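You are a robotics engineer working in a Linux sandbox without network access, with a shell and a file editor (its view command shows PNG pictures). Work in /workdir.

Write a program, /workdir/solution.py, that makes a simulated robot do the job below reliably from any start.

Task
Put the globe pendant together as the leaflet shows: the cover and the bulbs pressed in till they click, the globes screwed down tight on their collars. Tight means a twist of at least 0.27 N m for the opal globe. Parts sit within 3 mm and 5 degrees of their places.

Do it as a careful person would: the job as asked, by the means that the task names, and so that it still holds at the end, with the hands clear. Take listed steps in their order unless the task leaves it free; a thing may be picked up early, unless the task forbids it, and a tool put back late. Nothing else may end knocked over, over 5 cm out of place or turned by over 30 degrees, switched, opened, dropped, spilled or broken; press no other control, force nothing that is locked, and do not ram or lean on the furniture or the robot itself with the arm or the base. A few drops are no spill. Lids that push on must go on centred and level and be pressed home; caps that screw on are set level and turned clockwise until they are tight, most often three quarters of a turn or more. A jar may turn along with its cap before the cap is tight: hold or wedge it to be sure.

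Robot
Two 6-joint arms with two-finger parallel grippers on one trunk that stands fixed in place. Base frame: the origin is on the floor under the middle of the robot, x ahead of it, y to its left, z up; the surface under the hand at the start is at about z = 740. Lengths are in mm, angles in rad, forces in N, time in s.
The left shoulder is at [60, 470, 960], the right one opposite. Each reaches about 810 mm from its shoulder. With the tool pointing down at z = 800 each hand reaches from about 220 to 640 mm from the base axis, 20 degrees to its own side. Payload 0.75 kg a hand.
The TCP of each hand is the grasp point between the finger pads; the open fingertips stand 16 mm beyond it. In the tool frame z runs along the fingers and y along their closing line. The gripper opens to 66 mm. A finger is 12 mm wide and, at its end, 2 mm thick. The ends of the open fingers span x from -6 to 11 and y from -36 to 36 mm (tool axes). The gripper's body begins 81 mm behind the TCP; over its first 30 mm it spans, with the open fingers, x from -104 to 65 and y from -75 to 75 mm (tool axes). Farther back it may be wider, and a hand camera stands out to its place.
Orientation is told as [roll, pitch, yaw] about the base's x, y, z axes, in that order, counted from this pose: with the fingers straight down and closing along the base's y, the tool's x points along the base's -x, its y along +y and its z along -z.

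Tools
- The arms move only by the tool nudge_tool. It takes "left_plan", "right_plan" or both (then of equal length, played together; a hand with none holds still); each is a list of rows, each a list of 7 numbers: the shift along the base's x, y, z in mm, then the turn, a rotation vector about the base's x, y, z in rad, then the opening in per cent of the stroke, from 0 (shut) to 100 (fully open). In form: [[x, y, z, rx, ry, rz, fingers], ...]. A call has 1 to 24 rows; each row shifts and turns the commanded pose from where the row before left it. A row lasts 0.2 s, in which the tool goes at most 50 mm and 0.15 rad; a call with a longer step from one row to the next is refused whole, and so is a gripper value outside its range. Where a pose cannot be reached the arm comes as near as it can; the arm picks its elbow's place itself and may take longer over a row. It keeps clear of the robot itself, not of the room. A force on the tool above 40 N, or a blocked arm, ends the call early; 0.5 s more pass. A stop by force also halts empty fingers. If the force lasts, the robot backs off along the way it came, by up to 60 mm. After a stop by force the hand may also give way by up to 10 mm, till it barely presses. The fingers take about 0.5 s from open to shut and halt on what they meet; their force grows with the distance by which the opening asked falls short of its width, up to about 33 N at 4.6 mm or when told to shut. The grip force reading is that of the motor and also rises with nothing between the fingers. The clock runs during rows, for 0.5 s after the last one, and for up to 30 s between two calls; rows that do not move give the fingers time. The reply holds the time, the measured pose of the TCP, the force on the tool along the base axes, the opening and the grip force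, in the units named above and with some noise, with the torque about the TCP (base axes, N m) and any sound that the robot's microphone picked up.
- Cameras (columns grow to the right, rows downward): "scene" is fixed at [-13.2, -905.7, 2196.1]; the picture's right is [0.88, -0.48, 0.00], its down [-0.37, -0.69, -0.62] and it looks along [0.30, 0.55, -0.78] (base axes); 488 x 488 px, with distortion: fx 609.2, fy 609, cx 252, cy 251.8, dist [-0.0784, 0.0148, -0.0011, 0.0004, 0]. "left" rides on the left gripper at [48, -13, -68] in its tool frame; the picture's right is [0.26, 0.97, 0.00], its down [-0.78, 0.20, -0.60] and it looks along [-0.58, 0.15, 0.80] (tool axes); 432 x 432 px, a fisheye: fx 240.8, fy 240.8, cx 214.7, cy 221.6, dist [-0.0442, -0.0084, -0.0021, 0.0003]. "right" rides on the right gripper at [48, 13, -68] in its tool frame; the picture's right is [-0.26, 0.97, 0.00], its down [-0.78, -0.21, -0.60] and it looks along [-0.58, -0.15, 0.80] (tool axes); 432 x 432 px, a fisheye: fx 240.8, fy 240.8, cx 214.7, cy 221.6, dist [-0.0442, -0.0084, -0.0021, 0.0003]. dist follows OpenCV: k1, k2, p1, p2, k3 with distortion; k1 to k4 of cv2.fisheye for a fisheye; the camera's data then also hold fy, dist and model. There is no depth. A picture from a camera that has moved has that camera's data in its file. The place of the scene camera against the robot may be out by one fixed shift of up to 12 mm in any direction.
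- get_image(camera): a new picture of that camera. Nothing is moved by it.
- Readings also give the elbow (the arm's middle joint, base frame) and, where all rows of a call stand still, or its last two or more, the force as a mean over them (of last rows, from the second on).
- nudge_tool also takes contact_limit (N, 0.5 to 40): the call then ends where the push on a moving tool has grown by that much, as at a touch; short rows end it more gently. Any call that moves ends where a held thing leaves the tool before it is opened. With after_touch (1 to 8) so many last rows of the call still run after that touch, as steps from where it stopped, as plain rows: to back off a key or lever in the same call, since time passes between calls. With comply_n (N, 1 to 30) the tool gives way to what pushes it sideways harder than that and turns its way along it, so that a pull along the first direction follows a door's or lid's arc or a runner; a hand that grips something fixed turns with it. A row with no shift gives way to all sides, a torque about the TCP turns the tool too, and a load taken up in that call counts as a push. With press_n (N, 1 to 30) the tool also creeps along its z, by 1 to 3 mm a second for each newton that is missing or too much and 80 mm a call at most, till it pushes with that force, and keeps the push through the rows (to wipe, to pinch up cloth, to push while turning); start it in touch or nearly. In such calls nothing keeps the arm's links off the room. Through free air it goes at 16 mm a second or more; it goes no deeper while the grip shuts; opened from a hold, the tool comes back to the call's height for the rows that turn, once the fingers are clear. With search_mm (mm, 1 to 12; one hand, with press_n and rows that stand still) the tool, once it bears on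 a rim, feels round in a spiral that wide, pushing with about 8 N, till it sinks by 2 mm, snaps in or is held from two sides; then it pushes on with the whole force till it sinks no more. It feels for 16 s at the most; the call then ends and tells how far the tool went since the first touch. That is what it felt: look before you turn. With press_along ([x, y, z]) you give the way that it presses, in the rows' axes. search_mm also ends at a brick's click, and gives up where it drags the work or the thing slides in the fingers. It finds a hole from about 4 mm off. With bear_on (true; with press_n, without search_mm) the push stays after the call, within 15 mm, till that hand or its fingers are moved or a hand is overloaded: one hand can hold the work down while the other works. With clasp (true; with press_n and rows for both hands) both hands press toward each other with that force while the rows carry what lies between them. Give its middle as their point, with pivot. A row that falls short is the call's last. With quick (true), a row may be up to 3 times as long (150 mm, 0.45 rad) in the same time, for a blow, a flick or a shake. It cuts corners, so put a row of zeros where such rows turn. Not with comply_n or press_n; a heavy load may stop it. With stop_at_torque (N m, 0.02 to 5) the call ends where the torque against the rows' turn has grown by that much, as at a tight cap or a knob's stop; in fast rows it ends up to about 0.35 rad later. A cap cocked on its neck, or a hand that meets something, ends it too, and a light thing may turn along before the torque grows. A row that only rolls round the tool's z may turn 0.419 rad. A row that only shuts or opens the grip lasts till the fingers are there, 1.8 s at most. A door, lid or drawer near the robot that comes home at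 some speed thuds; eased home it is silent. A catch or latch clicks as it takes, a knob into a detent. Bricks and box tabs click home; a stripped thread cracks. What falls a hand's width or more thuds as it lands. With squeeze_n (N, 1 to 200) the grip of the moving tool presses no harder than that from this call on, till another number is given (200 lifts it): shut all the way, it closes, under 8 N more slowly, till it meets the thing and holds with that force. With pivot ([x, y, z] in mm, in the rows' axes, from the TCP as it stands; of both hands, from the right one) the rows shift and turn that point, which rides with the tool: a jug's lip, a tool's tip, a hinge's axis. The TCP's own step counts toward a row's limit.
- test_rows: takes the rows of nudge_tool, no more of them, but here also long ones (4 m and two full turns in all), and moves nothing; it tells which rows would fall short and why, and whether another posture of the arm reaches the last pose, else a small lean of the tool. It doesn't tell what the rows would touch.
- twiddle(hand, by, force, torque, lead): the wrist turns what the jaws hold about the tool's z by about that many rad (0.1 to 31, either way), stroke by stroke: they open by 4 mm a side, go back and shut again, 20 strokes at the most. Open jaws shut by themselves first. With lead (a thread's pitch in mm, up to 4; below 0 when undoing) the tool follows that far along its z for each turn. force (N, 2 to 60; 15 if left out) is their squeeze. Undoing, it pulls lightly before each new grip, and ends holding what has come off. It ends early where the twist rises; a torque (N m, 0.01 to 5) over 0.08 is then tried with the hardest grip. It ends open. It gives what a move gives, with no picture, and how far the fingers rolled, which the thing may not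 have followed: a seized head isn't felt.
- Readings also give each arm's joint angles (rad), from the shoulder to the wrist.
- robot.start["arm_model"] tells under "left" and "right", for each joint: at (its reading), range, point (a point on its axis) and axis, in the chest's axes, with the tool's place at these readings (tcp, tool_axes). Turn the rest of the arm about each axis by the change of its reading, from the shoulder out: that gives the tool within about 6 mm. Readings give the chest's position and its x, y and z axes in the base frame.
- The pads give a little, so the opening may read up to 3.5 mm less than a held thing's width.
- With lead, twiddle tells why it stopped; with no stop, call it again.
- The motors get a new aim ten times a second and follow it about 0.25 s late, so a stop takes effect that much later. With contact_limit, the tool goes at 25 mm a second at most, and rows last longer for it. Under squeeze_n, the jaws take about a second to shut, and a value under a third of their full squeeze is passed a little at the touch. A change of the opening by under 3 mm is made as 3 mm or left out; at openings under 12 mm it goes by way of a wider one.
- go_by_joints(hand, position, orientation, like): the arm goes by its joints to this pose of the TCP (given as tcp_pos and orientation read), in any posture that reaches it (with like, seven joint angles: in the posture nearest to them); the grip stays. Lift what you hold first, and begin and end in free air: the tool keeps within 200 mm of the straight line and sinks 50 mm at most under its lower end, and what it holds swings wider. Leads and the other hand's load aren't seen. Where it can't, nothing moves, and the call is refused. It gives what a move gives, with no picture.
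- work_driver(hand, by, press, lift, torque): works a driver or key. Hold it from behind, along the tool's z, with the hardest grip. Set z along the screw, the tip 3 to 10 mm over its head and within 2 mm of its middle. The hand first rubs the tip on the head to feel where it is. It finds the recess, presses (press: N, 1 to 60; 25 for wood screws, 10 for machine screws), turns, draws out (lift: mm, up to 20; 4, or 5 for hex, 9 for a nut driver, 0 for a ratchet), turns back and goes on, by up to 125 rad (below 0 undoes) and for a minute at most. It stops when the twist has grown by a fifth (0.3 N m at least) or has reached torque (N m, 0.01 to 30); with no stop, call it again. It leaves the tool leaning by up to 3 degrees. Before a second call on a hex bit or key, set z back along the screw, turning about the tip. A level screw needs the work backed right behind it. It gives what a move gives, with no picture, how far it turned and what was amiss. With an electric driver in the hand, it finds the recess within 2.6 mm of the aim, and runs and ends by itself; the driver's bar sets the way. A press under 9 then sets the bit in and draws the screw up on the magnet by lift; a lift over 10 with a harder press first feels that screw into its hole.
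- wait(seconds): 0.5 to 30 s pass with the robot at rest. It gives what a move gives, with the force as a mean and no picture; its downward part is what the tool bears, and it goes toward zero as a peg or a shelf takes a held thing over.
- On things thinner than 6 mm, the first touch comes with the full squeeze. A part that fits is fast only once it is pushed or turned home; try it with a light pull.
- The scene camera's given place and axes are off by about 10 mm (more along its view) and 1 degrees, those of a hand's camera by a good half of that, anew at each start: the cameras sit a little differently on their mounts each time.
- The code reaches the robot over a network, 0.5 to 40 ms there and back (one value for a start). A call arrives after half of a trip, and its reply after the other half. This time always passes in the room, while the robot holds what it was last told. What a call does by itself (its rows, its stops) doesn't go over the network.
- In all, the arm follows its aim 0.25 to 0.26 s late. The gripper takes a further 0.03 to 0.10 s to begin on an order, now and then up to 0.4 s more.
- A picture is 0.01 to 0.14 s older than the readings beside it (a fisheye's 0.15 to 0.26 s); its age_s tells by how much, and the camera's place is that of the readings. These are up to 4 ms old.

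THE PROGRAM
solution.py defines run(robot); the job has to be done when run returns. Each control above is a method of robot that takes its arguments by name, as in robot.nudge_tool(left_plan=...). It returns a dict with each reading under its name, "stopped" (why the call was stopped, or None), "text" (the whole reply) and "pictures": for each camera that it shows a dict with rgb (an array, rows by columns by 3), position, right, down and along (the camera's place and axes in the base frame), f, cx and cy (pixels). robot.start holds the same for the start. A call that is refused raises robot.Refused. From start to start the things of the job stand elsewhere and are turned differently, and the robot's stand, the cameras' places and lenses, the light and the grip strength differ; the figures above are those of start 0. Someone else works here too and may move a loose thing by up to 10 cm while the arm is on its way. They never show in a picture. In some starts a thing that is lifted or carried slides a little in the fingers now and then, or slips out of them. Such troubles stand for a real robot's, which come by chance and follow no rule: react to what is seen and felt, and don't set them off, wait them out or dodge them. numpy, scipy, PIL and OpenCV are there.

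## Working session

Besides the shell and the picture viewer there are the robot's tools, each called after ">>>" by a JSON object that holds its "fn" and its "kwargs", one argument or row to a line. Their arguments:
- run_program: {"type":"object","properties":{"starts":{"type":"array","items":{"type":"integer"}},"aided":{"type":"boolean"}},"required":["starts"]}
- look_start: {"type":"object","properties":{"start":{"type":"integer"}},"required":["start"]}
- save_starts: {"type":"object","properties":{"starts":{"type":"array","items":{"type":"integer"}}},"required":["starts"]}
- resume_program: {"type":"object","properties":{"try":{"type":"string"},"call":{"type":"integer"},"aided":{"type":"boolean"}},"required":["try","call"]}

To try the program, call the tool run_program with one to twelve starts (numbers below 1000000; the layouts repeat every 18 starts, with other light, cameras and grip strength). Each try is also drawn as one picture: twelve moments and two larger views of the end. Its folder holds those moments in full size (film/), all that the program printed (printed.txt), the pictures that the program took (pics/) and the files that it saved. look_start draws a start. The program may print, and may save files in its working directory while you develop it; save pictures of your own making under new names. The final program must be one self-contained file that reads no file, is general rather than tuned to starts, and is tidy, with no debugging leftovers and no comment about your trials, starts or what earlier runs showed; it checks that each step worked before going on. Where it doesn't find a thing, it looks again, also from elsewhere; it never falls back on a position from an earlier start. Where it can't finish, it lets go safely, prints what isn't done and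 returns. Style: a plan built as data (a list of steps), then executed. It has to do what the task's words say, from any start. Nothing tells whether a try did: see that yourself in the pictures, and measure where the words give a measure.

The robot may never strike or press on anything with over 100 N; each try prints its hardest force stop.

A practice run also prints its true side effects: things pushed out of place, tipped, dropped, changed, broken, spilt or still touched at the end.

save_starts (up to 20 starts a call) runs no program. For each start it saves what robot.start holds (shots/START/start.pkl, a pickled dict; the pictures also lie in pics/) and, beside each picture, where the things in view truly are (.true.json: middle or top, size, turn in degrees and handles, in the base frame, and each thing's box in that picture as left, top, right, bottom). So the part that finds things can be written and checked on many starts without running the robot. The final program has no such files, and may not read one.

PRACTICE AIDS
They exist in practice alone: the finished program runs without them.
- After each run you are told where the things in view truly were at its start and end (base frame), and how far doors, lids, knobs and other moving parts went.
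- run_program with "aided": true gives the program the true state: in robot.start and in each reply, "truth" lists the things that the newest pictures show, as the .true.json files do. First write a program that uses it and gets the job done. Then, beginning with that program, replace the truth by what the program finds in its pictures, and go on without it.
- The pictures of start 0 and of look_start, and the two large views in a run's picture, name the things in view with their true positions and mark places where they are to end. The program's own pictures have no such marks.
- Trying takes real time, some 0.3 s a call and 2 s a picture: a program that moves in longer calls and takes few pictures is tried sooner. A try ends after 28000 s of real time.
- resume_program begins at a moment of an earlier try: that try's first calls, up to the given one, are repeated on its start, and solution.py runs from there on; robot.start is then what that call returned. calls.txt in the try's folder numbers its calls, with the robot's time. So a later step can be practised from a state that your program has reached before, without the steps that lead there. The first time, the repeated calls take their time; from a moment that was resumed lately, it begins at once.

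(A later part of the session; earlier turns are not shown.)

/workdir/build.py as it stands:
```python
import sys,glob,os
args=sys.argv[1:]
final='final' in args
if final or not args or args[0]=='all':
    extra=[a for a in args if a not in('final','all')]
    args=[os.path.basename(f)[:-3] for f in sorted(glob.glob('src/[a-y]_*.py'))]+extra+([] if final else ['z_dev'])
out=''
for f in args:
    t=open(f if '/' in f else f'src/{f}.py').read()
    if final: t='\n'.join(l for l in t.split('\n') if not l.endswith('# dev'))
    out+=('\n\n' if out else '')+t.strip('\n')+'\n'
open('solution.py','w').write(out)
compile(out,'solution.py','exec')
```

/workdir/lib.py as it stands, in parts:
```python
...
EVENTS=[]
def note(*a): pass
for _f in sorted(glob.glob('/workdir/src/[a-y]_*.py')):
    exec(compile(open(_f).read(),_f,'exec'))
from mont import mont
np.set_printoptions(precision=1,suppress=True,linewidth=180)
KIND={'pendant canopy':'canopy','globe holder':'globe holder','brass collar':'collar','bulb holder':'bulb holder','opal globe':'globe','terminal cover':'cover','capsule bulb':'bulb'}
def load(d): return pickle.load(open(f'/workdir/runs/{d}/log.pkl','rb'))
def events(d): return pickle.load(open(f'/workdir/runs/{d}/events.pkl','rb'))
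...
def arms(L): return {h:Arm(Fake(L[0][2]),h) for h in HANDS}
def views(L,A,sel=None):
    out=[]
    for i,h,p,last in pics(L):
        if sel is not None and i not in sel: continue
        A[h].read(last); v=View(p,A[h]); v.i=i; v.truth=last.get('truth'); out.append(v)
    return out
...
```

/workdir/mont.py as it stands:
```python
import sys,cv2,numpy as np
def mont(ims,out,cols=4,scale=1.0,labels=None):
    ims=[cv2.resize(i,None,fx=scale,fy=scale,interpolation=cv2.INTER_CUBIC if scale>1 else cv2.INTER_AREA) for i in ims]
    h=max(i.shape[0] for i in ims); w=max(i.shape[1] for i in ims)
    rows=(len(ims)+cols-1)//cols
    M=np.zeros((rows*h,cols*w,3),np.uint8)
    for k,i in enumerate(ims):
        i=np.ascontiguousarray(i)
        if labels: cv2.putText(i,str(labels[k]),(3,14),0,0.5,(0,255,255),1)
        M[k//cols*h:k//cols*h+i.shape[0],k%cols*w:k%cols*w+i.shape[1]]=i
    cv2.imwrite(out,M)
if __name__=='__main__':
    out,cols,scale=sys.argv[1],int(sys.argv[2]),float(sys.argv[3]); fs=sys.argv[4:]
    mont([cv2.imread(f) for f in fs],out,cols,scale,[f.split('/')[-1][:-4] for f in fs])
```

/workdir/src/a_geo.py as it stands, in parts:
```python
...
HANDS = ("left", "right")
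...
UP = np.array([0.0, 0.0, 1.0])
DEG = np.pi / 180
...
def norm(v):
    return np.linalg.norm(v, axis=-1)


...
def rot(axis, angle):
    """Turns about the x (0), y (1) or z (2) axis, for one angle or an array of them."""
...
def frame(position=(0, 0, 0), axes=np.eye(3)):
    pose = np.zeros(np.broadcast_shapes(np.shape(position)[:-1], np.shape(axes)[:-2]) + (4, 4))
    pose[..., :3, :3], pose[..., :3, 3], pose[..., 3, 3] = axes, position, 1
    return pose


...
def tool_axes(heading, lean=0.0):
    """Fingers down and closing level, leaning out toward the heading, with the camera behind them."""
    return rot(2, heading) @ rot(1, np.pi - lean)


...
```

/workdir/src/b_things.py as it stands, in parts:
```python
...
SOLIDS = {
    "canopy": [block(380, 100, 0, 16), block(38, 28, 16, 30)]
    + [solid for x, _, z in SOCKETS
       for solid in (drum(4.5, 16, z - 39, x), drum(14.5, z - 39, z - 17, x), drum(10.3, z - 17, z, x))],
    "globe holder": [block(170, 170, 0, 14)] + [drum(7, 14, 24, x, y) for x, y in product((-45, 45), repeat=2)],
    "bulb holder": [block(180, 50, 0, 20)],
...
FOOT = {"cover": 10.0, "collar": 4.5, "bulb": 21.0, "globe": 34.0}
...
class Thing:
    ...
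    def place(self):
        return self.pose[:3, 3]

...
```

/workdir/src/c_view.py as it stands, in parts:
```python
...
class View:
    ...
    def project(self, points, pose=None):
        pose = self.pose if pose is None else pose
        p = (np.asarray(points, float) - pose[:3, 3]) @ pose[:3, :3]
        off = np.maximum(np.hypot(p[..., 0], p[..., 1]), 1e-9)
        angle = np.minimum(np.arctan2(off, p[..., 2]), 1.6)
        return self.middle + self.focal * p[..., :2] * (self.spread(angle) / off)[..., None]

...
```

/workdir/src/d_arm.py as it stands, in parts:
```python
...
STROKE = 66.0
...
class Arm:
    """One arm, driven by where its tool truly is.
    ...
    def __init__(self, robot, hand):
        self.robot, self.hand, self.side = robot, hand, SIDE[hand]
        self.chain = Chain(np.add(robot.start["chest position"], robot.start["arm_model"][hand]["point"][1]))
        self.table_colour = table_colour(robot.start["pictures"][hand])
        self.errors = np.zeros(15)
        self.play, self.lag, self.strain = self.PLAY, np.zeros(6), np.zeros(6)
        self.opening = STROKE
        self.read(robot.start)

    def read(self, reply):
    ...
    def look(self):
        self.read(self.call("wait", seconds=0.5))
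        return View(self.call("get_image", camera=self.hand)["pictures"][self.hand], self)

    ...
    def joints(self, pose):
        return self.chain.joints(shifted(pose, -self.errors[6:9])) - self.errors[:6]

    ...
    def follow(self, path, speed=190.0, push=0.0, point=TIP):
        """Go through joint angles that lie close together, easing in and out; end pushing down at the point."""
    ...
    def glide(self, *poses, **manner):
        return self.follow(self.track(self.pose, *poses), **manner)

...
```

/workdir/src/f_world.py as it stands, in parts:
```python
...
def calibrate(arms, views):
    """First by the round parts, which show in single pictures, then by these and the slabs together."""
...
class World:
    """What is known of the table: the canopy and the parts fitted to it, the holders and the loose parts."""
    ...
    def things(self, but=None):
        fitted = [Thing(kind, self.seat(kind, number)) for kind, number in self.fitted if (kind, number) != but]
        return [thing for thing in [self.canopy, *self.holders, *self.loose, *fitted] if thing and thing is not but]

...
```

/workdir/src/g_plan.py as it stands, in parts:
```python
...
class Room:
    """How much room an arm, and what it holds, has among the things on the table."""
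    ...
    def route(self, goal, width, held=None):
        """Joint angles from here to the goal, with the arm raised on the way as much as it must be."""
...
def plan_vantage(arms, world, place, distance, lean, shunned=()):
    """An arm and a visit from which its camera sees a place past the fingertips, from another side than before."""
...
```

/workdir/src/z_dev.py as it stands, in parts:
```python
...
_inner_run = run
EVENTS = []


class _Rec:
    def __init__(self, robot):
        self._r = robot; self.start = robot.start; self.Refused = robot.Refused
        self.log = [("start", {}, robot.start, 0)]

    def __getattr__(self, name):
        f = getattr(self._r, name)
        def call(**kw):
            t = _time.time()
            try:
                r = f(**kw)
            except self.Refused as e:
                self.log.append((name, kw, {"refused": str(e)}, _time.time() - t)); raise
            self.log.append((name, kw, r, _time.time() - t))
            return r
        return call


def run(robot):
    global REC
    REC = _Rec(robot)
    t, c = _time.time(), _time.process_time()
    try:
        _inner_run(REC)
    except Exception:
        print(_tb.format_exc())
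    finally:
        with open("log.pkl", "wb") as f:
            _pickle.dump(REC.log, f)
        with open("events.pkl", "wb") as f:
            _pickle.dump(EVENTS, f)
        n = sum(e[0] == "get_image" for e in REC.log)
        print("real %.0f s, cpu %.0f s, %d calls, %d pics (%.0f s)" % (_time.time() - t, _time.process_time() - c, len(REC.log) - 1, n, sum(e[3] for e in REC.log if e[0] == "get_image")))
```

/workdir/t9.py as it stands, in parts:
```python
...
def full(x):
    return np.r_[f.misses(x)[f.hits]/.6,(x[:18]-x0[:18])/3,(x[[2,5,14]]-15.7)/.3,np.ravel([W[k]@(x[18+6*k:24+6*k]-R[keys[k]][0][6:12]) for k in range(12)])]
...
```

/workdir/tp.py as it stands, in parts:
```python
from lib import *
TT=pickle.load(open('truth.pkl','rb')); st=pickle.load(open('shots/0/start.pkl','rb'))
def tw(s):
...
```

View /workdir/start0/pics/000_scene.png

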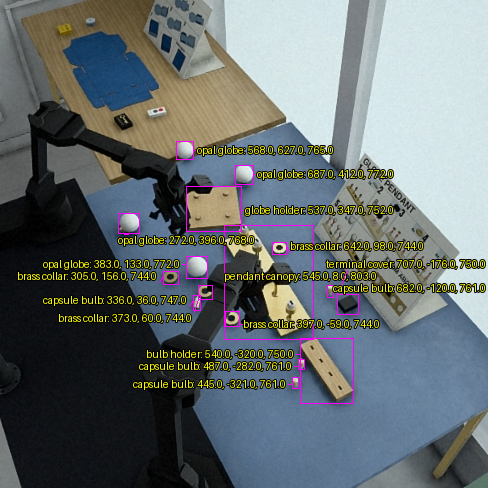

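```bash
cd /workdir && cat > t2.py <<'E'
from lib import *
TT=pickle.load(open('truth.pkl','rb'))
ims=[]
for s in range(18):
    im=np.full((330,620,3),255,np.uint8); P=lambda p:(int(310-p[1]*.46),int(330-(p[0]-130)*.46))
    for t in TT[s]:
        k=KIND.get(t['name']); p=np.array(t['centre'])
        if not k: continue
        R=rot(2,t['yaw']*DEG)
        if k in('canopy','globe holder','bulb holder','cover'):
            a,b=SOLIDS[k][0][3:5]; cv2.polylines(im,[np.array([P(p+R@[x*a,y*b,0]) for x,y in((1,1),(1,-1),(-1,-1),(-1,1))])],True,(0,0,0),1+(k=='cover'))
        else:
            cv2.circle(im,P(p),int({'globe':30,'collar':21,'bulb':8}[k]*.46),{'globe':(200,0,0),'collar':(0,160,200),'bulb':(0,140,0)}[k] if t['tilt']<3 else (0,0,255),2)
    cv2.putText(im,str(s),(5,25),0,.9,(0,0,0),2); ims.append(im)
cv2.imwrite('v/lay.png',cv2.resize(np.vstack([np.hstack(ims[i:i+3]) for i in range(0,18,3)]),None,fx=.75,fy=.75,interpolation=cv2.INTER_AREA))
for s in range(18):
    print(s,[(KIND[t['name']],t['centre'],t['tilt']) for t in TT[s] if KIND.get(t['name']) in FOOT and (t['tilt']>3 or abs(t['centre'][2]-740-FOOT[KIND[t['name']]]+1)>2.5 and KIND[t['name']]!='globe')])
print({t['name'] for s in range(18) for t in TT[s]})
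E
python3 t2.py
```

```text
0 [('bulb', [336.0, 36.0, 747.0], 91), ('globe', [568.0, 627.0, 765.0], 78), ('globe', [272.0, 396.0, 768.0], 61)]
1 [('globe', [344.0, 86.0, 768.0], 61)]
2 []
3 []
4 []
5 [('globe', [648.0, -210.0, 768.0], 61)]
6 [('bulb', [491.0, -439.0, 747.0], 91), ('globe', [263.0, 285.0, 772.0], 153)]
7 []
8 [('bulb', [404.0, -174.0, 770.0], 0), ('bulb', [571.0, -264.0, 748.0], 91)]
9 []
10 [('bulb', [445.0, -289.0, 747.0], 91), ('globe', [410.0, 105.0, 769.0], 98)]
11 []
12 []
13 []
14 []
15 [('globe', [562.0, 462.0, 768.0], 63)]
16 []
17 []
{'key case', 'brass collar', 'globe holder', 'opal globe', 'pendant canopy', 'bulb holder', 'capsule bulb', 'terminal cover'}
```

View /workdir/v/lay.png

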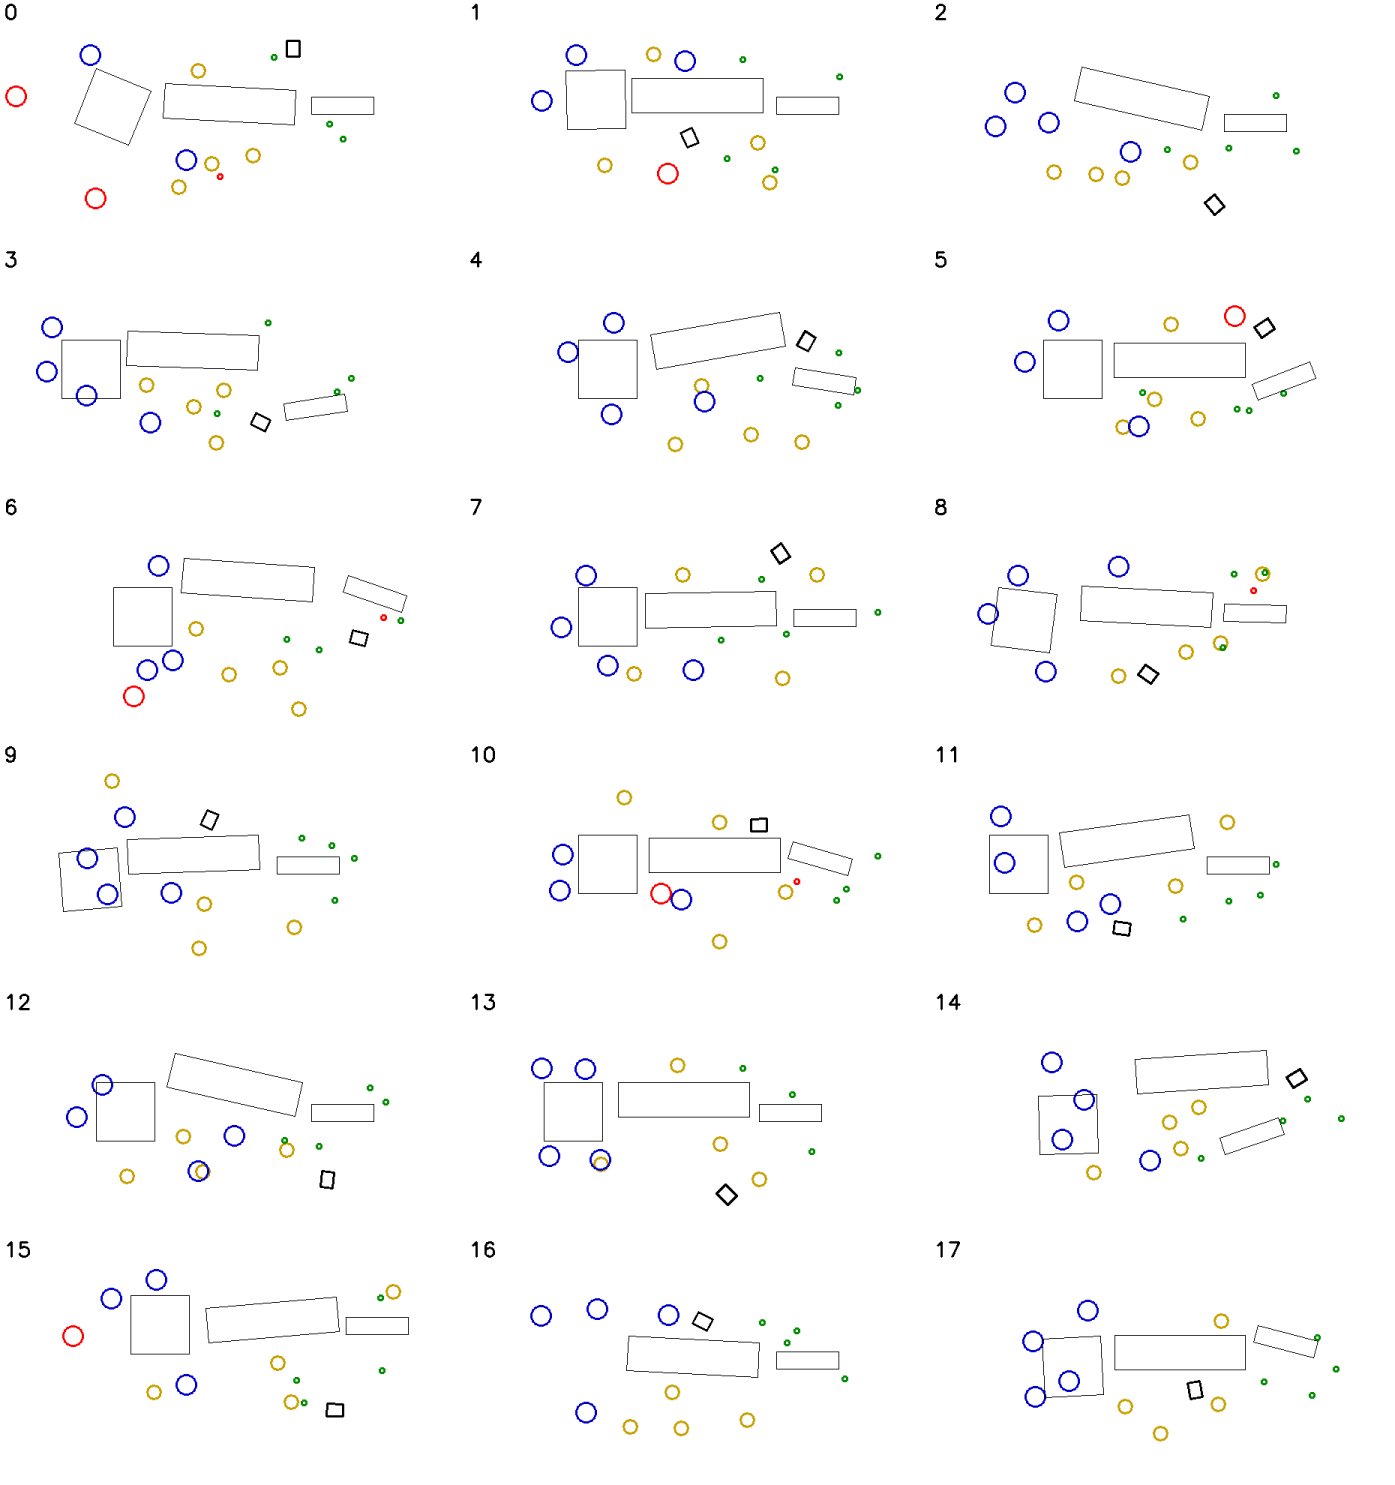

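```bash
cd /workdir && grep -E "lag|eased|pull" runs/006_start0/printed.txt | tail -7 | cut -c1-150; grep -E "lag|eased|pull" runs/006_start6/printed.txt | tail -9| cut -c1-150; grep -E "down|hover" runs/006_start6/printed.txt | tail -5| cut -c1-150; cat exp/e4.py; grep -E "^(F|down|pull|left|hover)" runs/006_start1/printed.txt runs/006_start8/printed.txt -h | cut -c1-130
```

```text
2 -22.5 lag 0.4 z 861.4 w 56.3 F [ 9.1 -6.3  0.7] M [0.31, -0.44, 0.08] obj [-150.1   -0.2  117. ] -129.0 0 
2 -45.0 lag 0.4 z 861.9 w 56.2 F [-15.5   9.   -4.6] M [-0.05, -0.76, 0.11] obj [-150.     1.4  117. ] -151.0 1 
2 -67.5 lag 0.4 z 861.4 w 56.0 F [-9.6  6.9 -4.6] M [-0.2, -0.45, 0.09] obj [-150.     1.4  118. ] -174.0 2 
2 -90.0 lag 3.3 z 861.3 w 56.0 F [-14.6   8.8  -5.3] M [-0.46, -0.62, 0.51] obj [-149.    -1.2  118. ] 167.0 0 
2 -112.5 lag 3.3 z 859.5 w 55.4 F [-16.8  10.3  -5. ] M [-0.17, -0.18, 0.42] obj [-150.    -0.6  116. ] 161.0 0 
2 -135.0 lag 3.8 z 859.4 w 49.0 F [-16.5  10.8  -5.5] M [0.05, -0.22, 0.5] obj [-150.    -0.4  116. ] 163.0 0 
3 112.5 lag 6.1 z 862.9 w 56.6 F [-6.7  3.4 -5. ] M [0.12, -0.02, 0.94] obj [-150.    -0.4  116. ] 162.0 0 
11 -36 lag -0.1 z 895.6 w 51.4 F [-10.3  -0.6   1.1] M [-0.11, -0.07, 1.0] obj [-59.5  -0.4 151. ] -85.0 0 
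12 12 lag 3.1 z 895.9 w 55.6 F [ 10.8 -14.8  -1. ] M [0.14, 0.08, 0.93] obj [-60.4  -0.7 151. ] -88.0 0 
12 -12 lag 1.3 z 893.3 w 53.8 F [-2.3 -3.   2.3] M [0.18, -0.24, 0.95] obj [-59.6  -0.3 151. ] -91.0 0 
12 -36 lag 0.3 z 891.5 w 52.9 F [-9.  -0.6  3.1] M [0.14, -0.16, 1.04] obj [-60.   -0.4 151. ] -92.0 0 
13 12 lag 3.1 z 897.7 w 56.7 F [ 10.4 -12.3   0.5] M [0.19, 0.04, 0.97] obj [-60.8   0.3 151. ] -94.0 0 
13 -12 lag 0.5 z 896.5 w 54.6 F [-3.6 -0.3  0.5] M [-0.12, -0.03, 0.3] obj [-59.5   0.2 151. ] -98.0 0 
13 -36 lag 0.3 z 895.7 w 52.9 F [-7.6 -2.   0.2] M [-0.16, 0.06, 0.85] obj [-60.5  -0.2 151. ] -101.0 0 
eased z 895.8 w 52.7 F [ 6.2 -8.7 -4.5] M [-0.1, 0.17, 0.1] obj [-60.5  -0.2 151. ] -101.0 0 
pull z 896.4 w 52.7 F [ -1.   -2.4 -11.4] M [-0.35, 0.26, -0.51] obj [-60.2   1.2 151. ] -101.0 0 
hover z 914.1 w 58.4 F [-1.6  1.5  2.2] M [0.03, 0.01, 0.01] obj [-60.1  -0.2 162. ] -46.0 2 
down z 911.5 w 58.4 F [-1.4  1.4  3.3] M [0.21, 0.23, 0.0] obj [-60.1  -0.2 159. ] -47.0 1 
down z 911.3 w 58.4 F [0.1 1.4 2.8] M [0.12, 0.29, -0.02] obj [-59.2   0.9 159. ] -47.0 1 
down z 910.6 w 58.2 F [ 1.6 -1.3  4.1] M [0.14, 0.25, -0.03] obj [-59.2   0.9 158. ] -47.0 1 
down z 908.2 w 58.2 F [-0.9  1.3  2.3] M [-0.11, -0.05, 0.04] obj [-60.1  -0.2 156. ] -47.0 2 
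def run(robot):
    rig,s,TR=setup(robot); rng=np.random.default_rng(s)
    a=rig.arms[HANDS[s%2]]; a.errors[:]=0
    P=np.array([3.5,12,7,4,4,4])/1000
    aim=a.chain.joints(frame(a.pose[:3,3]+[0,0,8],tool_axes(0)))
    def go(q,amp,n,ph,tag):
        nonlocal aim
        m=int(apart(a.chain.pose(aim),a.chain.pose(q))/18+np.abs(q-aim).max()/0.25)+1
        u=(1-np.cos(np.linspace(0,np.pi,m+1)))/2
        aims=list(aim+u[:,None]*(q-aim))
        sg=np.array([1,1,ph,1,-ph,1])
        aims+=[q+(-1)**k*f*P*sg for k,f in enumerate(np.linspace(amp,0.6,n))]+[q]
        q0=a.q; r=a.send(np.array(aims))
        EVENTS.append((tag,amp,n,ph,aim,q,q0,a.q,a.force,a.moment,r['stopped']))
        aim=q
        if r['stopped']: print(tag,amp,n,ph,r['stopped']); aim=a.q
    for k in range(18):
        while True:
            az_=-SIDE[a.hand]*rng.uniform(0,0.6); r=rng.uniform(350,660); lean=rng.uniform(0,55)*DEG
            T=frame([60+r*np.cos(az_),470*SIDE[a.hand]+r*np.sin(az_),rng.uniform(900,940)],tool_axes(az_+rng.uniform(-.8,.8),lean))
            q=a.reach(T)
            if q is not None and q[4]>0.4 and q[2]>0.6 and T[0,3]<640: break
        amp,n,ph=[(1.4,6),(1.8,6),(1.8,10),(2.4,10),(1.4,10),(2.4,6)][k%6]+((1,-1,1)[k//6],)
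        go(q,amp,n,ph,'big')
        for d in (5,1.5,0.6,0.6):
            go(a.chain.joints(shifted(a.chain.pose(aim),d*unit(rng.normal(size=3)))),amp,n,ph,d)
    say('before',a)
    r=rig.call('nudge_tool',**{a.hand+'_plan':[[-10,0,0,0,0,0,100]]*3},contact_limit=0.5); say('stop',a,r)
    r=a.grip(66); say('zero',a,r); aim=a.q; go(aim,1.8,10,1,'after'); say('dithered',a)
down z 869.5 w 13.0 F [2.4 3.  6. ] M [-0.16, 0.23, -0.04] obj [150.   1. 112.] -90.0 0 
down z 869.3 w 13.0 F [ 4.   2.9 11.1] M [-0.25, 0.31, -0.1] obj [150.   1. 112.] -90.0 0 
down z 869.3 w 13.0 F [-11.1  -7.7   3.4] M [0.03, -0.14, 0.08] obj [150.   1. 112.] -90.0 0 
F3 z 867.5 w 13.0 F [-3.7 -3.9  0.9] M [0.03, -0.21, 0.05] obj [150.   0. 110.] -90.0 1 
F6 z 864.3 w 13.0 F [3.3 1.  3.3] M [-0.11, -0.06, -0.03] obj [150.   0. 107.] -90.0 1 
F9 z 862.6 w 13.0 F [ 2.6  0.6 13.3] M [-0.25, 0.03, -0.02] obj [150.   0. 105.] -91.0 1 
F12 z 862.5 w 13.0 F [ 3.2  1.4 16.4] M [-0.08, -0.09, 0.0] obj [150.   0. 105.] -91.0 1 
F15 z 862.3 w 13.0 F [ 5.   2.2 18. ] M [-0.09, -0.2, 0.12] obj [150.   0. 105.] -91.0 2 
F18 z 861.7 w 13.0 F [ 1.  -2.3 18.6] M [0.05, -0.31, 0.06] obj [151.  -1. 105.] -91.0 3 
F21 z 860.5 w 13.0 F [ 5.9  0.8 22. ] M [-0.08, -0.07, -0.01] obj [150.  -1. 104.] -91.0 4 heard: snap
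F24 z 860.1 w 13.0 F [12.7  5.7 27.7] M [-0.23, 0.06, 0.02] obj [150.  -1. 104.] -91.0 4 
pull z 860.9 w 13.1 F [-3.6 -2.7  0.5] M [-0.09, 0.48, -0.05] obj [150.   1. 104.] -89.0 0 
left z 894.5 w 40.0 F [-0.3  0.5 -3.4] M [0.07, -0.18, 0.02] obj [150.   -1.6 104. ] -88.0 0 taken
hover z 791.6 w 44.8 F [-3.9  6.2  2.6] M [-0.12, 0.09, -0.07] obj [-0.1  1.  41. ] 87.0 1 
down z 790.3 w 44.8 F [-1.7 -0.5  7.5] M [0.0, 0.17, 0.07] obj [ 0.8  3.  39. ] 87.0 0 
down z 790.2 w 44.8 F [-10.6  11.6   9.9] M [0.09, 0.08, -0.1] obj [ 0.9  2.  39. ] 87.0 0 
down z 790.2 w 44.8 F [-10.1  10.2  10. ] M [0.12, 0.11, -0.09] obj [ 0.9  2.  39. ] 87.0 0 
down z 790.2 w 44.8 F [-9.5 11.1 10. ] M [0.08, 0.12, -0.1] obj [ 0.9  2.  39. ] 87.0 0 
F3 z 786.9 w 44.8 F [ 5.1 -4.1 -1.1] M [-0.04, -0.27, -0.13] obj [-0.9 -1.1 36. ] 87.0 1 
F6 z 781.0 w 44.8 F [0.3 4.  5.7] M [-0.12, -0.19, -0.39] obj [ 0.  0. 30.] 88.0 2 
F9 z 778.0 w 44.8 F [ 3.1 -0.5 12.3] M [0.11, -0.42, -0.18] obj [ 0.  0. 27.] 88.0 2 
F12 z 776.7 w 44.8 F [ 5.8 -5.9 16.3] M [0.5, -0.25, 0.18] obj [-0.1  1.  26. ] 88.0 1 heard: snap
F15 z 776.5 w 44.8 F [ 4.8 -1.2 20.6] M [0.27, -0.49, -0.37] obj [ 0.  0. 26.] 88.0 1 
F18 z 776.4 w 45.0 F [11.9 -8.8 24.8] M [0.19, -0.48, -0.52] obj [ 0.  0. 26.] 88.0 1 
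F21 z 773.8 w 45.4 F [ 14.9 -10.5  25.6] M [0.37, -0.31, -0.19] obj [ 0.  0. 26.] 88.0 0 
F24 z 773.5 w 45.4 F [ 14.3 -11.7  30.6] M [0.47, -0.43, -0.37] obj [ 0.  0. 26.] 88.0 0 
pull z 772.8 w 44.6 F [-5.   3.3 -2.3] M [-0.14, 0.29, 0.54] obj [ 0. -0. 26.] 87.0 0 
left z 818.5 w 55.7 F [ 4.3 -7.4 -5.5] M [-0.07, 0.06, -0.17] obj [ 0. -0. 26.] 87.0 0 taken
```

```bash
cd /workdir && python3 - <<'E'
import re
p='src/z_dev.py'; t=open(p).read()
t=t.replace("EVENTS = []\n","""EVENTS = []
np.set_printoptions(precision=1, suppress=True, linewidth=200)
_KIND = {'pendant canopy': 'canopy', 'brass collar': 'collar', 'opal globe': 'globe', 'terminal cover': 'cover', 'capsule bulb': 'bulb'}
_NOTES = []


def note(*a):
    _NOTES.append("%d " % len(REC.log) + " ".join("%.2f" % x if isinstance(x, float) else str(x) for x in a))


def mark(*a):
    EVENTS.append((a[0], len(REC.log) - 1, *[np.copy(x) if isinstance(x, np.ndarray) else x for x in a[1:]]))


def true(kind, place):
    for e in REC.log[::-1][:6]:
        ts = [t for t in e[2].get("truth") or [] if _KIND.get(t["name"]) == kind]
        if ts:
            t = min(ts, key=lambda t: norm(np.subtract(t["centre"], place)))
            return "TRUE %s y%.0f t%.0f" % (np.subtract(t["centre"], place) + 2 * UP * (kind == "globe"), t["yaw"], t["tilt"])
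    return ""
""")
t=t.replace("""        n = sum(e[0]""","""        with open("notes.txt", "w") as f:
            f.write("\\n".join(_NOTES) + "\\n")
        n = sum(e[0]""")
open(p,'w').write(t)
p='lib.py'; t=open(p).read()
t=t.replace("def note(*a): pass\n","def note(*a): pass\ndef mark(*a): pass\ndef true(*a): return ''\n")
open(p,'w').write(t)
p='src/d_arm.py'; t=open(p).read()
t=t.replace("""        self.opening = STROKE
        self.read(robot.start)""","""        self.opening, self.held, self.way_out = STROKE, None, []
        self.read(robot.start)""")
open(p,'w').write(t)
E
cat > exp/s2.py <<'E'
P=[(270,500,-80,-10),(310,60,0,-10),(420,110,-30,20),(350,230,-20,-20),(560,230,-70,5),(595,380,-80,-10),(610,480,-20,0),(560,470,-110,-20),(400,480,10,-15),(300,420,50,-10)]
def run(robot):
    A=[Arm(robot,h) for h in HANDS]; W=World(); V=[]
    def sp(a,p): x,y,hd,le=p; return frame([x,a.side*y,965],tool_axes(a.side*hd*DEG,le*DEG))
    def go(a,T):
        if a.way_out: a.glide(*a.way_out); a.way_out=[]
        a.follow(Room(a,W.things()).route(a.joints(T),66))
    for a in A: go(a,sp(a,P[-1]))
    for a in A:
        for p in P: go(a,sp(a,p)); V.append(a.look())
    calibrate(A,V); W.read(V)
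    mark('world',[a.errors for a in A],[(t.kind,t.pose,t.sure) for t in W.things()],W.bare)
    print({k:sum(t.kind==k for t in W.loose) for k in FOOT})
    last=A[0]
    for t in sorted(W.loose,key=lambda t:-t.place[1]):
        if t.kind not in('bulb','globe'): continue
        eyes=[]
        for k in range(3 if t.kind=='bulb' else 2):
            a,v=plan_vantage(A,W,t.place,*((45,45*DEG) if t.kind=='bulb' else (75,45*DEG)),eyes)
            if not a: print('none',t.kind,t.place); break
            if a is not last: go(last,sp(last,P[-1])); last=a
            go(a,v.way_out[-1]); a.glide(v.way_out[0],v.pose); a.way_out=v.way_out
            w=a.look(); eyes.append(w.eye); mark('vantage',t.kind,t.pose,k,v.cost)
E
python3 build.py all exp/s2.py
```

```text
(no output)
```

>>> {"fn": "run_program", "kwargs": {
  "starts": [0,6,8,10,12],
  "aided": true
}}

```text
start 0: the program ran to its end; ended at 341 s after 176 calls; force stops 0; side effects: none; picture: runs/009_start0/film.png
truly, at the start (base frame, mm): pendant canopy middle [545.0, 8.0, 803.0], turned -93.0 degrees; brass collar middle [305.0, 156.0, 744.0], turned 113.0 degrees; brass collar middle [373.0, 60.0, 744.0], turned -79.0 degrees; brass collar middle [397.0, -59.0, 744.0], turned 50.0 degrees; brass collar middle [642.0, 98.0, 744.0], turned 86.0 degrees; terminal cover middle [707.0, -176.0, 750.0], turned 0.0 degrees; capsule bulb middle [336.0, 36.0, 747.0], turned -40.0 degrees; opal globe middle [568.0, 627.0, 765.0], turned -7.0 degrees; capsule bulb middle [682.0, -120.0, 761.0], turned 102.0 degrees; opal globe middle [383.0, 133.0, 772.0], turned -173.0 degrees; capsule bulb middle [445.0, -321.0, 761.0], turned 23.0 degrees; opal globe middle [687.0, 412.0, 772.0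], turned -137.0 degrees; capsule bulb middle [487.0, -282.0, 761.0], turned 174.0 degrees; opal globe middle [272.0, 396.0, 768.0], turned 23.0 degrees; bulb holder middle [540.0, -320.0, 750.0], turned -90.0 degrees; globe holder middle [537.0, 347.0, 752.0], turned -112.0 degrees
truly, at the end (base frame, mm): pendant canopy middle [545.0, 8.0, 803.0], turned -93.0 degrees; brass collar middle [305.0, 156.0, 744.0], turned 113.0 degrees; brass collar middle [373.0, 60.0, 744.0], turned -79.0 degrees; brass collar middle [397.0, -59.0, 744.0], turned 50.0 degrees; brass collar middle [642.0, 98.0, 744.0], turned 86.0 degrees; terminal cover middle [707.0, -176.0, 750.0], turned 0.0 degrees; capsule bulb middle [336.0, 36.0, 747.0], turned -40.0 degrees; opal globe middle [568.0, 627.0, 765.0], turned -7.0 degrees; capsule bulb middle [682.0, -120.0, 761.0], turned 102.0 degrees; opal globe middle [383.0, 133.0, 772.0], turned -173.0 degrees; capsule bulb middle [445.0, -321.0, 761.0], turned 23.0 degrees; opal globe middle [687.0, 412.0, 772.0], turned -137.0 degrees; capsule bulb middle [487.0, -282.0, 761.0], turned 174.0 degrees; opal globe middle [272.0, 396.0, 768.0], turned 23.0 degrees; bulb holder middle [540.0, -320.0, 750.0], turned -90.0 degrees; globe holder middle [537.0, 347.0, 752.0], turned -112.0 degrees
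{'cover': 1, 'collar': 4, 'bulb': 4, 'globe': 4}
real 336 s, cpu 23 s, 176 calls, 40 pics (57 s)

start 6: the program ran to its end; ended at 349 s after 177 calls; force stops 0; side effects: none; picture: runs/009_start6/film.png
truly, at the start (base frame, mm): pendant canopy middle [600.0, -45.0, 803.0], turned -94.0 degrees; brass collar middle [326.0, 10.0, 744.0], turned 96.0 degrees; brass collar middle [459.0, 105.0, 744.0], turned -152.0 degrees; brass collar middle [346.0, -139.0, 744.0], turned 79.0 degrees; brass collar middle [226.0, -192.0, 744.0], turned -16.0 degrees; terminal cover middle [432.0, -366.0, 750.0], turned 76.0 degrees; capsule bulb middle [484.0, -487.0, 761.0], turned -154.0 degrees; opal globe middle [643.0, 215.0, 772.0], turned -54.0 degrees; capsule bulb middle [398.0, -250.0, 761.0], turned -169.0 degrees; opal globe middle [340.0, 247.0, 772.0], turned 89.0 degrees; capsule bulb middle [430.0, -158.0, 761.0], turned -2.0 degrees; opal globe middle [368.0, 172.0, 772.0], turned -5.0 degrees; capsule bulb middle [491.0, -439.0, 747.0], turned -110.0 degrees; opal globe middle [263.0, 285.0, 772.0], turned 102.0 degrees; bulb holder middle [561.0, -413.0, 750.0], turned -109.0 degrees; globe holder middle [495.0, 260.0, 752.0], turned -90.0 degrees
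truly, at the end (base frame, mm): pendant canopy middle [600.0, -45.0, 803.0], turned -94.0 degrees; brass collar middle [326.0, 10.0, 744.0], turned 96.0 degrees; brass collar middle [459.0, 105.0, 744.0], turned -152.0 degrees; brass collar middle [346.0, -139.0, 744.0], turned 79.0 degrees; brass collar middle [226.0, -192.0, 744.0], turned -16.0 degrees; terminal cover middle [432.0, -366.0, 750.0], turned 76.0 degrees; capsule bulb middle [484.0, -487.0, 761.0], turned -154.0 degrees; opal globe middle [643.0, 215.0, 772.0], turned -54.0 degrees; capsule bulb middle [398.0, -250.0, 761.0], turned -169.0 degrees; opal globe middle [340.0, 247.0, 772.0], turned 89.0 degrees; capsule bulb middle [430.0, -158.0, 761.0], turned -2.0 degrees; opal globe middle [368.0, 172.0, 772.0], turned -5.0 degrees; capsule bulb middle [468.0, -387.0, 748.0], turned 107.0 degrees; bulb holder middle [561.0, -413.0, 750.0], turned -109.0 degrees; globe holder middle [495.0, 260.0, 752.0], turned -90.0 degrees
{'cover': 1, 'collar': 4, 'bulb': 4, 'globe': 4}
real 443 s, cpu 23 s, 177 calls, 40 pics (59 s)

start 8: the program ran to its end; ended at 330 s after 173 calls; force stops 0; side effects: none; picture: runs/009_start8/film.png
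truly, at the start (base frame, mm): pendant canopy middle [523.0, 46.0, 803.0], turned -93.0 degrees; brass collar middle [393.0, -68.0, 744.0], turned 164.0 degrees; brass collar middle [323.0, 128.0, 744.0], turned -23.0 degrees; brass collar middle [418.0, -168.0, 744.0], turned 83.0 degrees; brass collar middle [618.0, -291.0, 744.0], turned -84.0 degrees; terminal cover middle [328.0, 41.0, 750.0], turned 54.0 degrees; capsule bulb middle [618.0, -207.0, 761.0], turned -106.0 degrees; opal globe middle [503.0, 505.0, 772.0], turned 2.0 degrees; capsule bulb middle [622.0, -297.0, 761.0], turned 33.0 degrees; opal globe middle [613.0, 418.0, 772.0], turned -166.0 degrees; capsule bulb middle [404.0, -174.0, 770.0], turned -165.0 degrees; opal globe middle [640.0, 128.0, 772.0], turned -114.0 degrees; capsule bulb middle [571.0, -264.0, 748.0], turned -79.0 degrees; opal globe middle [336.0, 338.0, 772.0], turned -99.0 degrees; bulb holder middle [504.0, -268.0, 750.0], turned -92.0 degrees; globe holder middle [485.0, 401.0, 752.0], turned -97.0 degrees
truly, at the end (base frame, mm): pendant canopy middle [523.0, 46.0, 803.0], turned -93.0 degrees; brass collar middle [393.0, -68.0, 744.0], turned 164.0 degrees; brass collar middle [323.0, 128.0, 744.0], turned -23.0 degrees; brass collar middle [418.0, -168.0, 744.0], turned 83.0 degrees; brass collar middle [618.0, -291.0, 744.0], turned -84.0 degrees; terminal cover middle [328.0, 41.0, 750.0], turned 54.0 degrees; capsule bulb middle [618.0, -207.0, 761.0], turned -106.0 degrees; opal globe middle [503.0, 505.0, 772.0], turned 2.0 degrees; capsule bulb middle [622.0, -297.0, 761.0], turned 33.0 degrees; opal globe middle [613.0, 418.0, 772.0], turned -166.0 degrees; capsule bulb middle [404.0, -174.0, 770.0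], turned -165.0 degrees; opal globe middle [640.0, 128.0, 772.0], turned -114.0 degrees; capsule bulb middle [571.0, -264.0, 748.0], turned -79.0 degrees; opal globe middle [336.0, 338.0, 772.0], turned -99.0 degrees; bulb holder middle [504.0, -268.0, 750.0], turned -92.0 degrees; globe holder middle [485.0, 401.0, 752.0], turned -97.0 degrees
{'cover': 1, 'collar': 4, 'bulb': 4, 'globe': 4}
real 345 s, cpu 26 s, 173 calls, 40 pics (61 s)

start 10: the program ran to its end; ended at 366 s after 180 calls; force stops 0; side effects: none; picture: runs/009_start10/film.png
truly, at the start (base frame, mm): pendant canopy middle [520.0, -50.0, 803.0], turned -90.0 degrees; brass collar middle [687.0, 213.0, 744.0], turned -142.0 degrees; brass collar middle [270.0, -65.0, 744.0], turned 101.0 degrees; brass collar middle [616.0, -65.0, 744.0], turned 90.0 degrees; brass collar middle [413.0, -255.0, 744.0], turned 69.0 degrees; terminal cover middle [608.0, -178.0, 750.0], turned -89.0 degrees; capsule bulb middle [390.0, -404.0, 761.0], turned -4.0 degrees; opal globe middle [418.0, 398.0, 772.0], turned -5.0 degrees; capsule bulb middle [519.0, -522.0, 761.0], turned -27.0 degrees; opal globe middle [522.0, 390.0, 772.0], turned -160.0 degrees; capsule bulb middle [445.0, -289.0, 747.0], turned 60.0 degrees; opal globe middle [410.0, 105.0, 769.0], turned 174.0 degrees; capsule bulb middle [422.0, -431.0, 761.0], turned 26.0 degrees; opal globe middle [391.0, 47.0, 772.0], turned 143.0 degrees; globe holder middle [495.0, 260.0, 752.0], turned -90.0 degrees; bulb holder middle [511.0, -356.0, 750.0], turned -106.0 degrees
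truly, at the end (base frame, mm): pendant canopy middle [520.0, -50.0, 803.0], turned -90.0 degrees; brass collar middle [687.0, 213.0, 744.0], turned -142.0 degrees; brass collar middle [270.0, -65.0, 744.0], turned 101.0 degrees; brass collar middle [616.0, -65.0, 744.0], turned 90.0 degrees; brass collar middle [413.0, -255.0, 744.0], turned 69.0 degrees; terminal cover middle [608.0, -178.0, 750.0], turned -89.0 degrees; capsule bulb middle [390.0, -404.0, 761.0], turned -4.0 degrees; opal globe middle [418.0, 398.0, 772.0], turned -5.0 degrees; capsule bulb middle [519.0, -522.0, 761.0], turned -27.0 degrees; opal globe middle [522.0, 390.0, 772.0], turned -160.0 degrees; capsule bulb middle [445.0, -289.0, 747.0], turned 60.0 degrees; opal globe middle [410.0, 105.0, 769.0], turned 174.0 degrees; capsule bulb middle [422.0, -431.0, 761.0], turned 26.0 degrees; opal globe middle [391.0, 47.0, 772.0], turned 143.0 degrees; bulb holder middle [511.0, -356.0, 750.0], turned -106.0 degrees; globe holder middle [495.0, 260.0, 752.0], turned -90.0 degrees
{'cover': 1, 'collar': 4, 'bulb': 4, 'globe': 4}
real 371 s, cpu 24 s, 180 calls, 40 pics (59 s)

start 12: the program ran to its end; ended at 359 s after 181 calls; force stops 0; side effects: none; picture: runs/009_start12/film.png
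truly, at the start (base frame, mm): pendant canopy middle [572.0, -7.0, 803.0], turned -103.0 degrees; brass collar middle [321.0, 85.0, 744.0], turned -114.0 degrees; brass collar middle [308.0, 305.0, 744.0], turned 53.0 degrees; brass collar middle [423.0, 142.0, 744.0], turned 175.0 degrees; brass collar middle [383.0, -158.0, 744.0], turned 75.0 degrees; terminal cover middle [297.0, -275.0, 750.0], turned 175.0 degrees; capsule bulb middle [411.0, -152.0, 761.0], turned 25.0 degrees; opal globe middle [480.0, 451.0, 772.0], turned -174.0 degrees; capsule bulb middle [394.0, -251.0, 761.0], turned -4.0 degrees; opal globe middle [572.0, 378.0, 786.0], turned -114.0 degrees; capsule bulb middle [564.0, -398.0, 761.0], turned -39.0 degrees; opal globe middle [322.0, 98.0, 781.0], turned -80.0 degrees; capsule bulb middle [522.0, -444.0, 761.0], turned -60.0 degrees; opal globe middle [425.0, -5.0, 772.0], turned -178.0 degrees; globe holder middle [495.0, 310.0, 752.0], turned -90.0 degrees; bulb holder middle [490.0, -320.0, 750.0], turned -90.0 degrees
truly, at the end (base frame, mm): pendant canopy middle [572.0, -7.0, 803.0], turned -103.0 degrees; brass collar middle [321.0, 85.0, 744.0], turned -114.0 degrees; brass collar middle [308.0, 305.0, 744.0], turned 53.0 degrees; brass collar middle [423.0, 142.0, 744.0], turned 175.0 degrees; brass collar middle [383.0, -158.0, 744.0], turned 75.0 degrees; terminal cover middle [297.0, -275.0, 750.0], turned 175.0 degrees; capsule bulb middle [411.0, -152.0, 761.0], turned 25.0 degrees; opal globe middle [480.0, 451.0, 772.0], turned -174.0 degrees; capsule bulb middle [394.0, -251.0, 761.0], turned -4.0 degrees; opal globe middle [572.0, 378.0, 786.0], turned -114.0 degrees; capsule bulb middle [564.0, -398.0, 761.0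], turned -39.0 degrees; opal globe middle [322.0, 98.0, 781.0], turned -80.0 degrees; capsule bulb middle [522.0, -444.0, 761.0], turned -60.0 degrees; opal globe middle [385.0, 38.0, 772.0], turned -177.0 degrees; bulb holder middle [490.0, -320.0, 750.0], turned -90.0 degrees; globe holder middle [495.0, 310.0, 752.0], turned -90.0 degrees
{'cover': 1, 'collar': 4, 'bulb': 4, 'globe': 4}
real 362 s, cpu 25 s, 181 calls, 40 pics (57 s)
```

```bash
cd /workdir && cat >> lib.py <<'E'
def moved(d):
    L=load(d); seen={}
    for i,(n,kw,r,_) in enumerate(L):
        for t in r.get('truth') or []:
            if KIND.get(t['name']) in FOOT and all(norm(np.subtract(t['centre'],c))>4 for c in seen.get(t['name'],[])):
                seen.setdefault(t['name'],[]).append(t['centre'])
                if i>70: print(i,n,t['name'],t['centre'],t['tilt'],[(e[2].get('left_tcp_pos'),e[2].get('right_tcp_pos')) for e in L[i-1:i+1]])
def replay(d):
    L=load(d); E=events(d); A=arms(L); w=[e for e in E if e[0]=='world'][0]
    for a,e in zip(A.values(),w[2]): a.errors=e
    W=World(); TH=[Thing(*t) for t in w[3]]; W.canopy=TH[0]; W.holders=[t for t in TH if 'holder' in t.kind]; W.loose=[t for t in TH if t.kind in FOOT]; W.bare=w[4]
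    return L,E,A,W
def crop(v,p,mm,size):
    r=v.focal[0]*mm/norm(p-v.eye); c=v.project(p); M=np.array([[2*r/size,0,c[0]-r],[0,2*r/size,c[1]-r]])
    return cv2.warpAffine(v.rgb[...,::-1].copy(),M,(size,size),flags=cv2.INTER_CUBIC|cv2.WARP_INVERSE_MAP)
E
cat > t2.py <<'E'
from lib import *
moved('009_start6'); moved('009_start12')
ims=[]
for s in (0,6,8,10):
    L,E,A,W=replay(f'009_start{s}')
    for e in E:
        if e[0]=='vantage' and e[2]=='bulb':
            v=views(L,A,[e[1]])[0]; ims.append(crop(v,e[3][:3,3],30,200))
mont(ims[:36],'v/a.png',6,1)
E
python3 t2.py
```

```text
146 nudge_tool capsule bulb [468.0, -387.0, 748.0] 91 [([296.2, 419.2, 974.7], [507.8, -409.1, 865.4]), ([296.2, 419.3, 974.7], [506.5, -409.8, 786.1])]
102 nudge_tool opal globe [385.0, 38.0, 772.0] 0 [([453.4, 32.0, 902.9], [303.0, -422.1, 969.3]), ([449.0, 35.0, 825.8], [302.9, -422.1, 969.3])]
```

View /workdir/v/a.png

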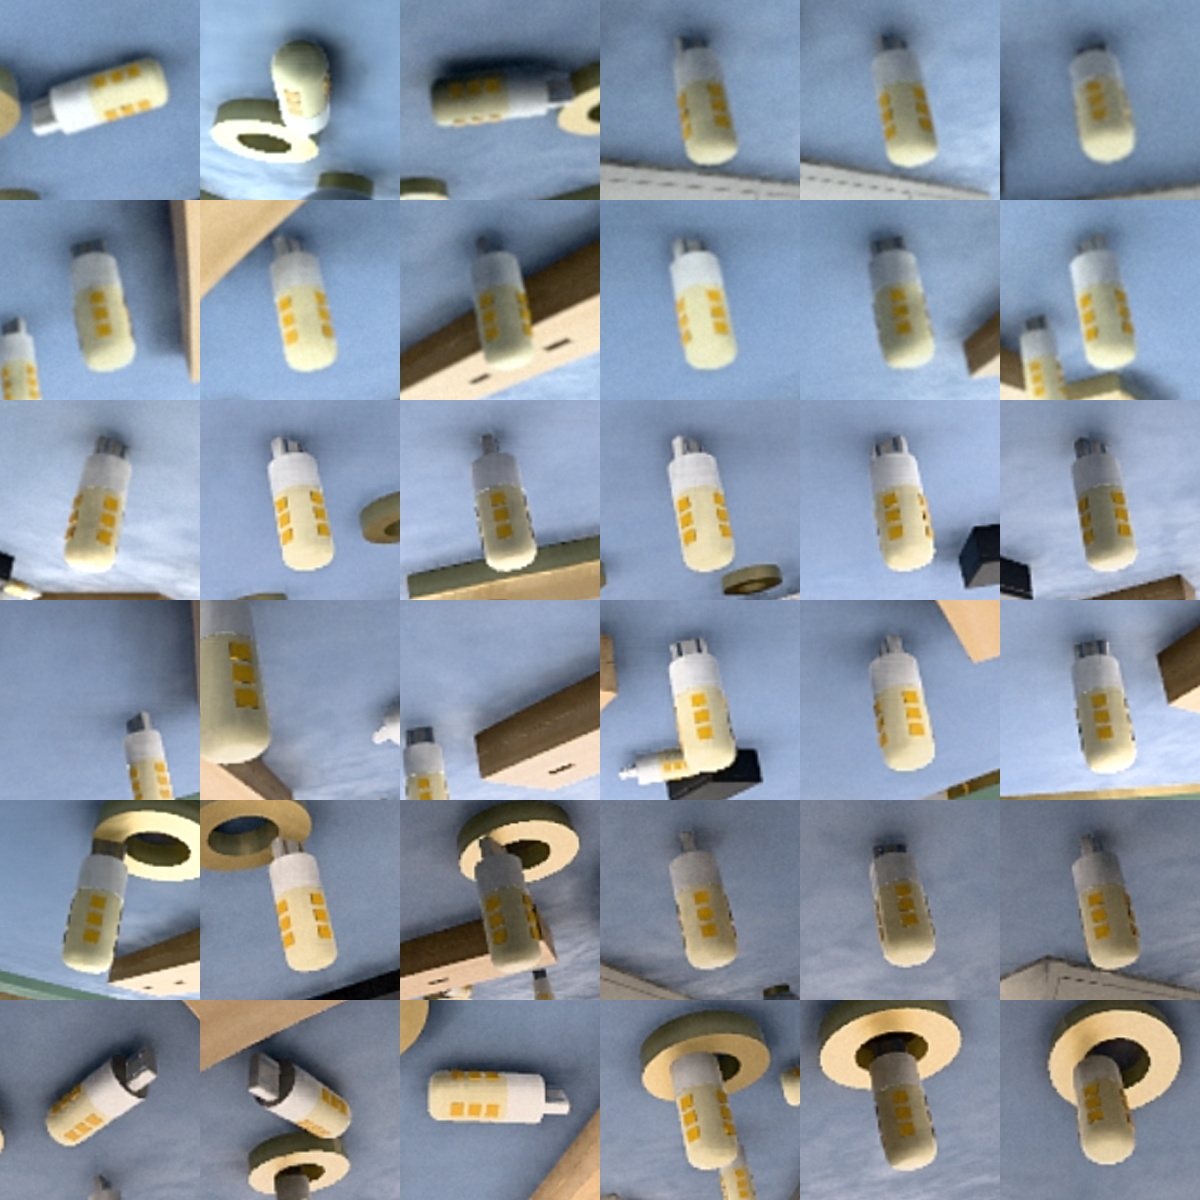

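```bash
cd /workdir && cat > t2.py <<'E'
from lib import *
ims=[]
for s in (0,6,10,12):
    L,E,A,W=replay(f'009_start{s}')
    for e in E:
        if e[0]=='vantage' and e[2]=='globe':
            v=views(L,A,[e[1]])[0]; ims.append(crop(v,e[3][:3,3],50,150))
mont(ims,'v/a.png',8,1)
E
python3 t2.py
```

```text
(no output)
```

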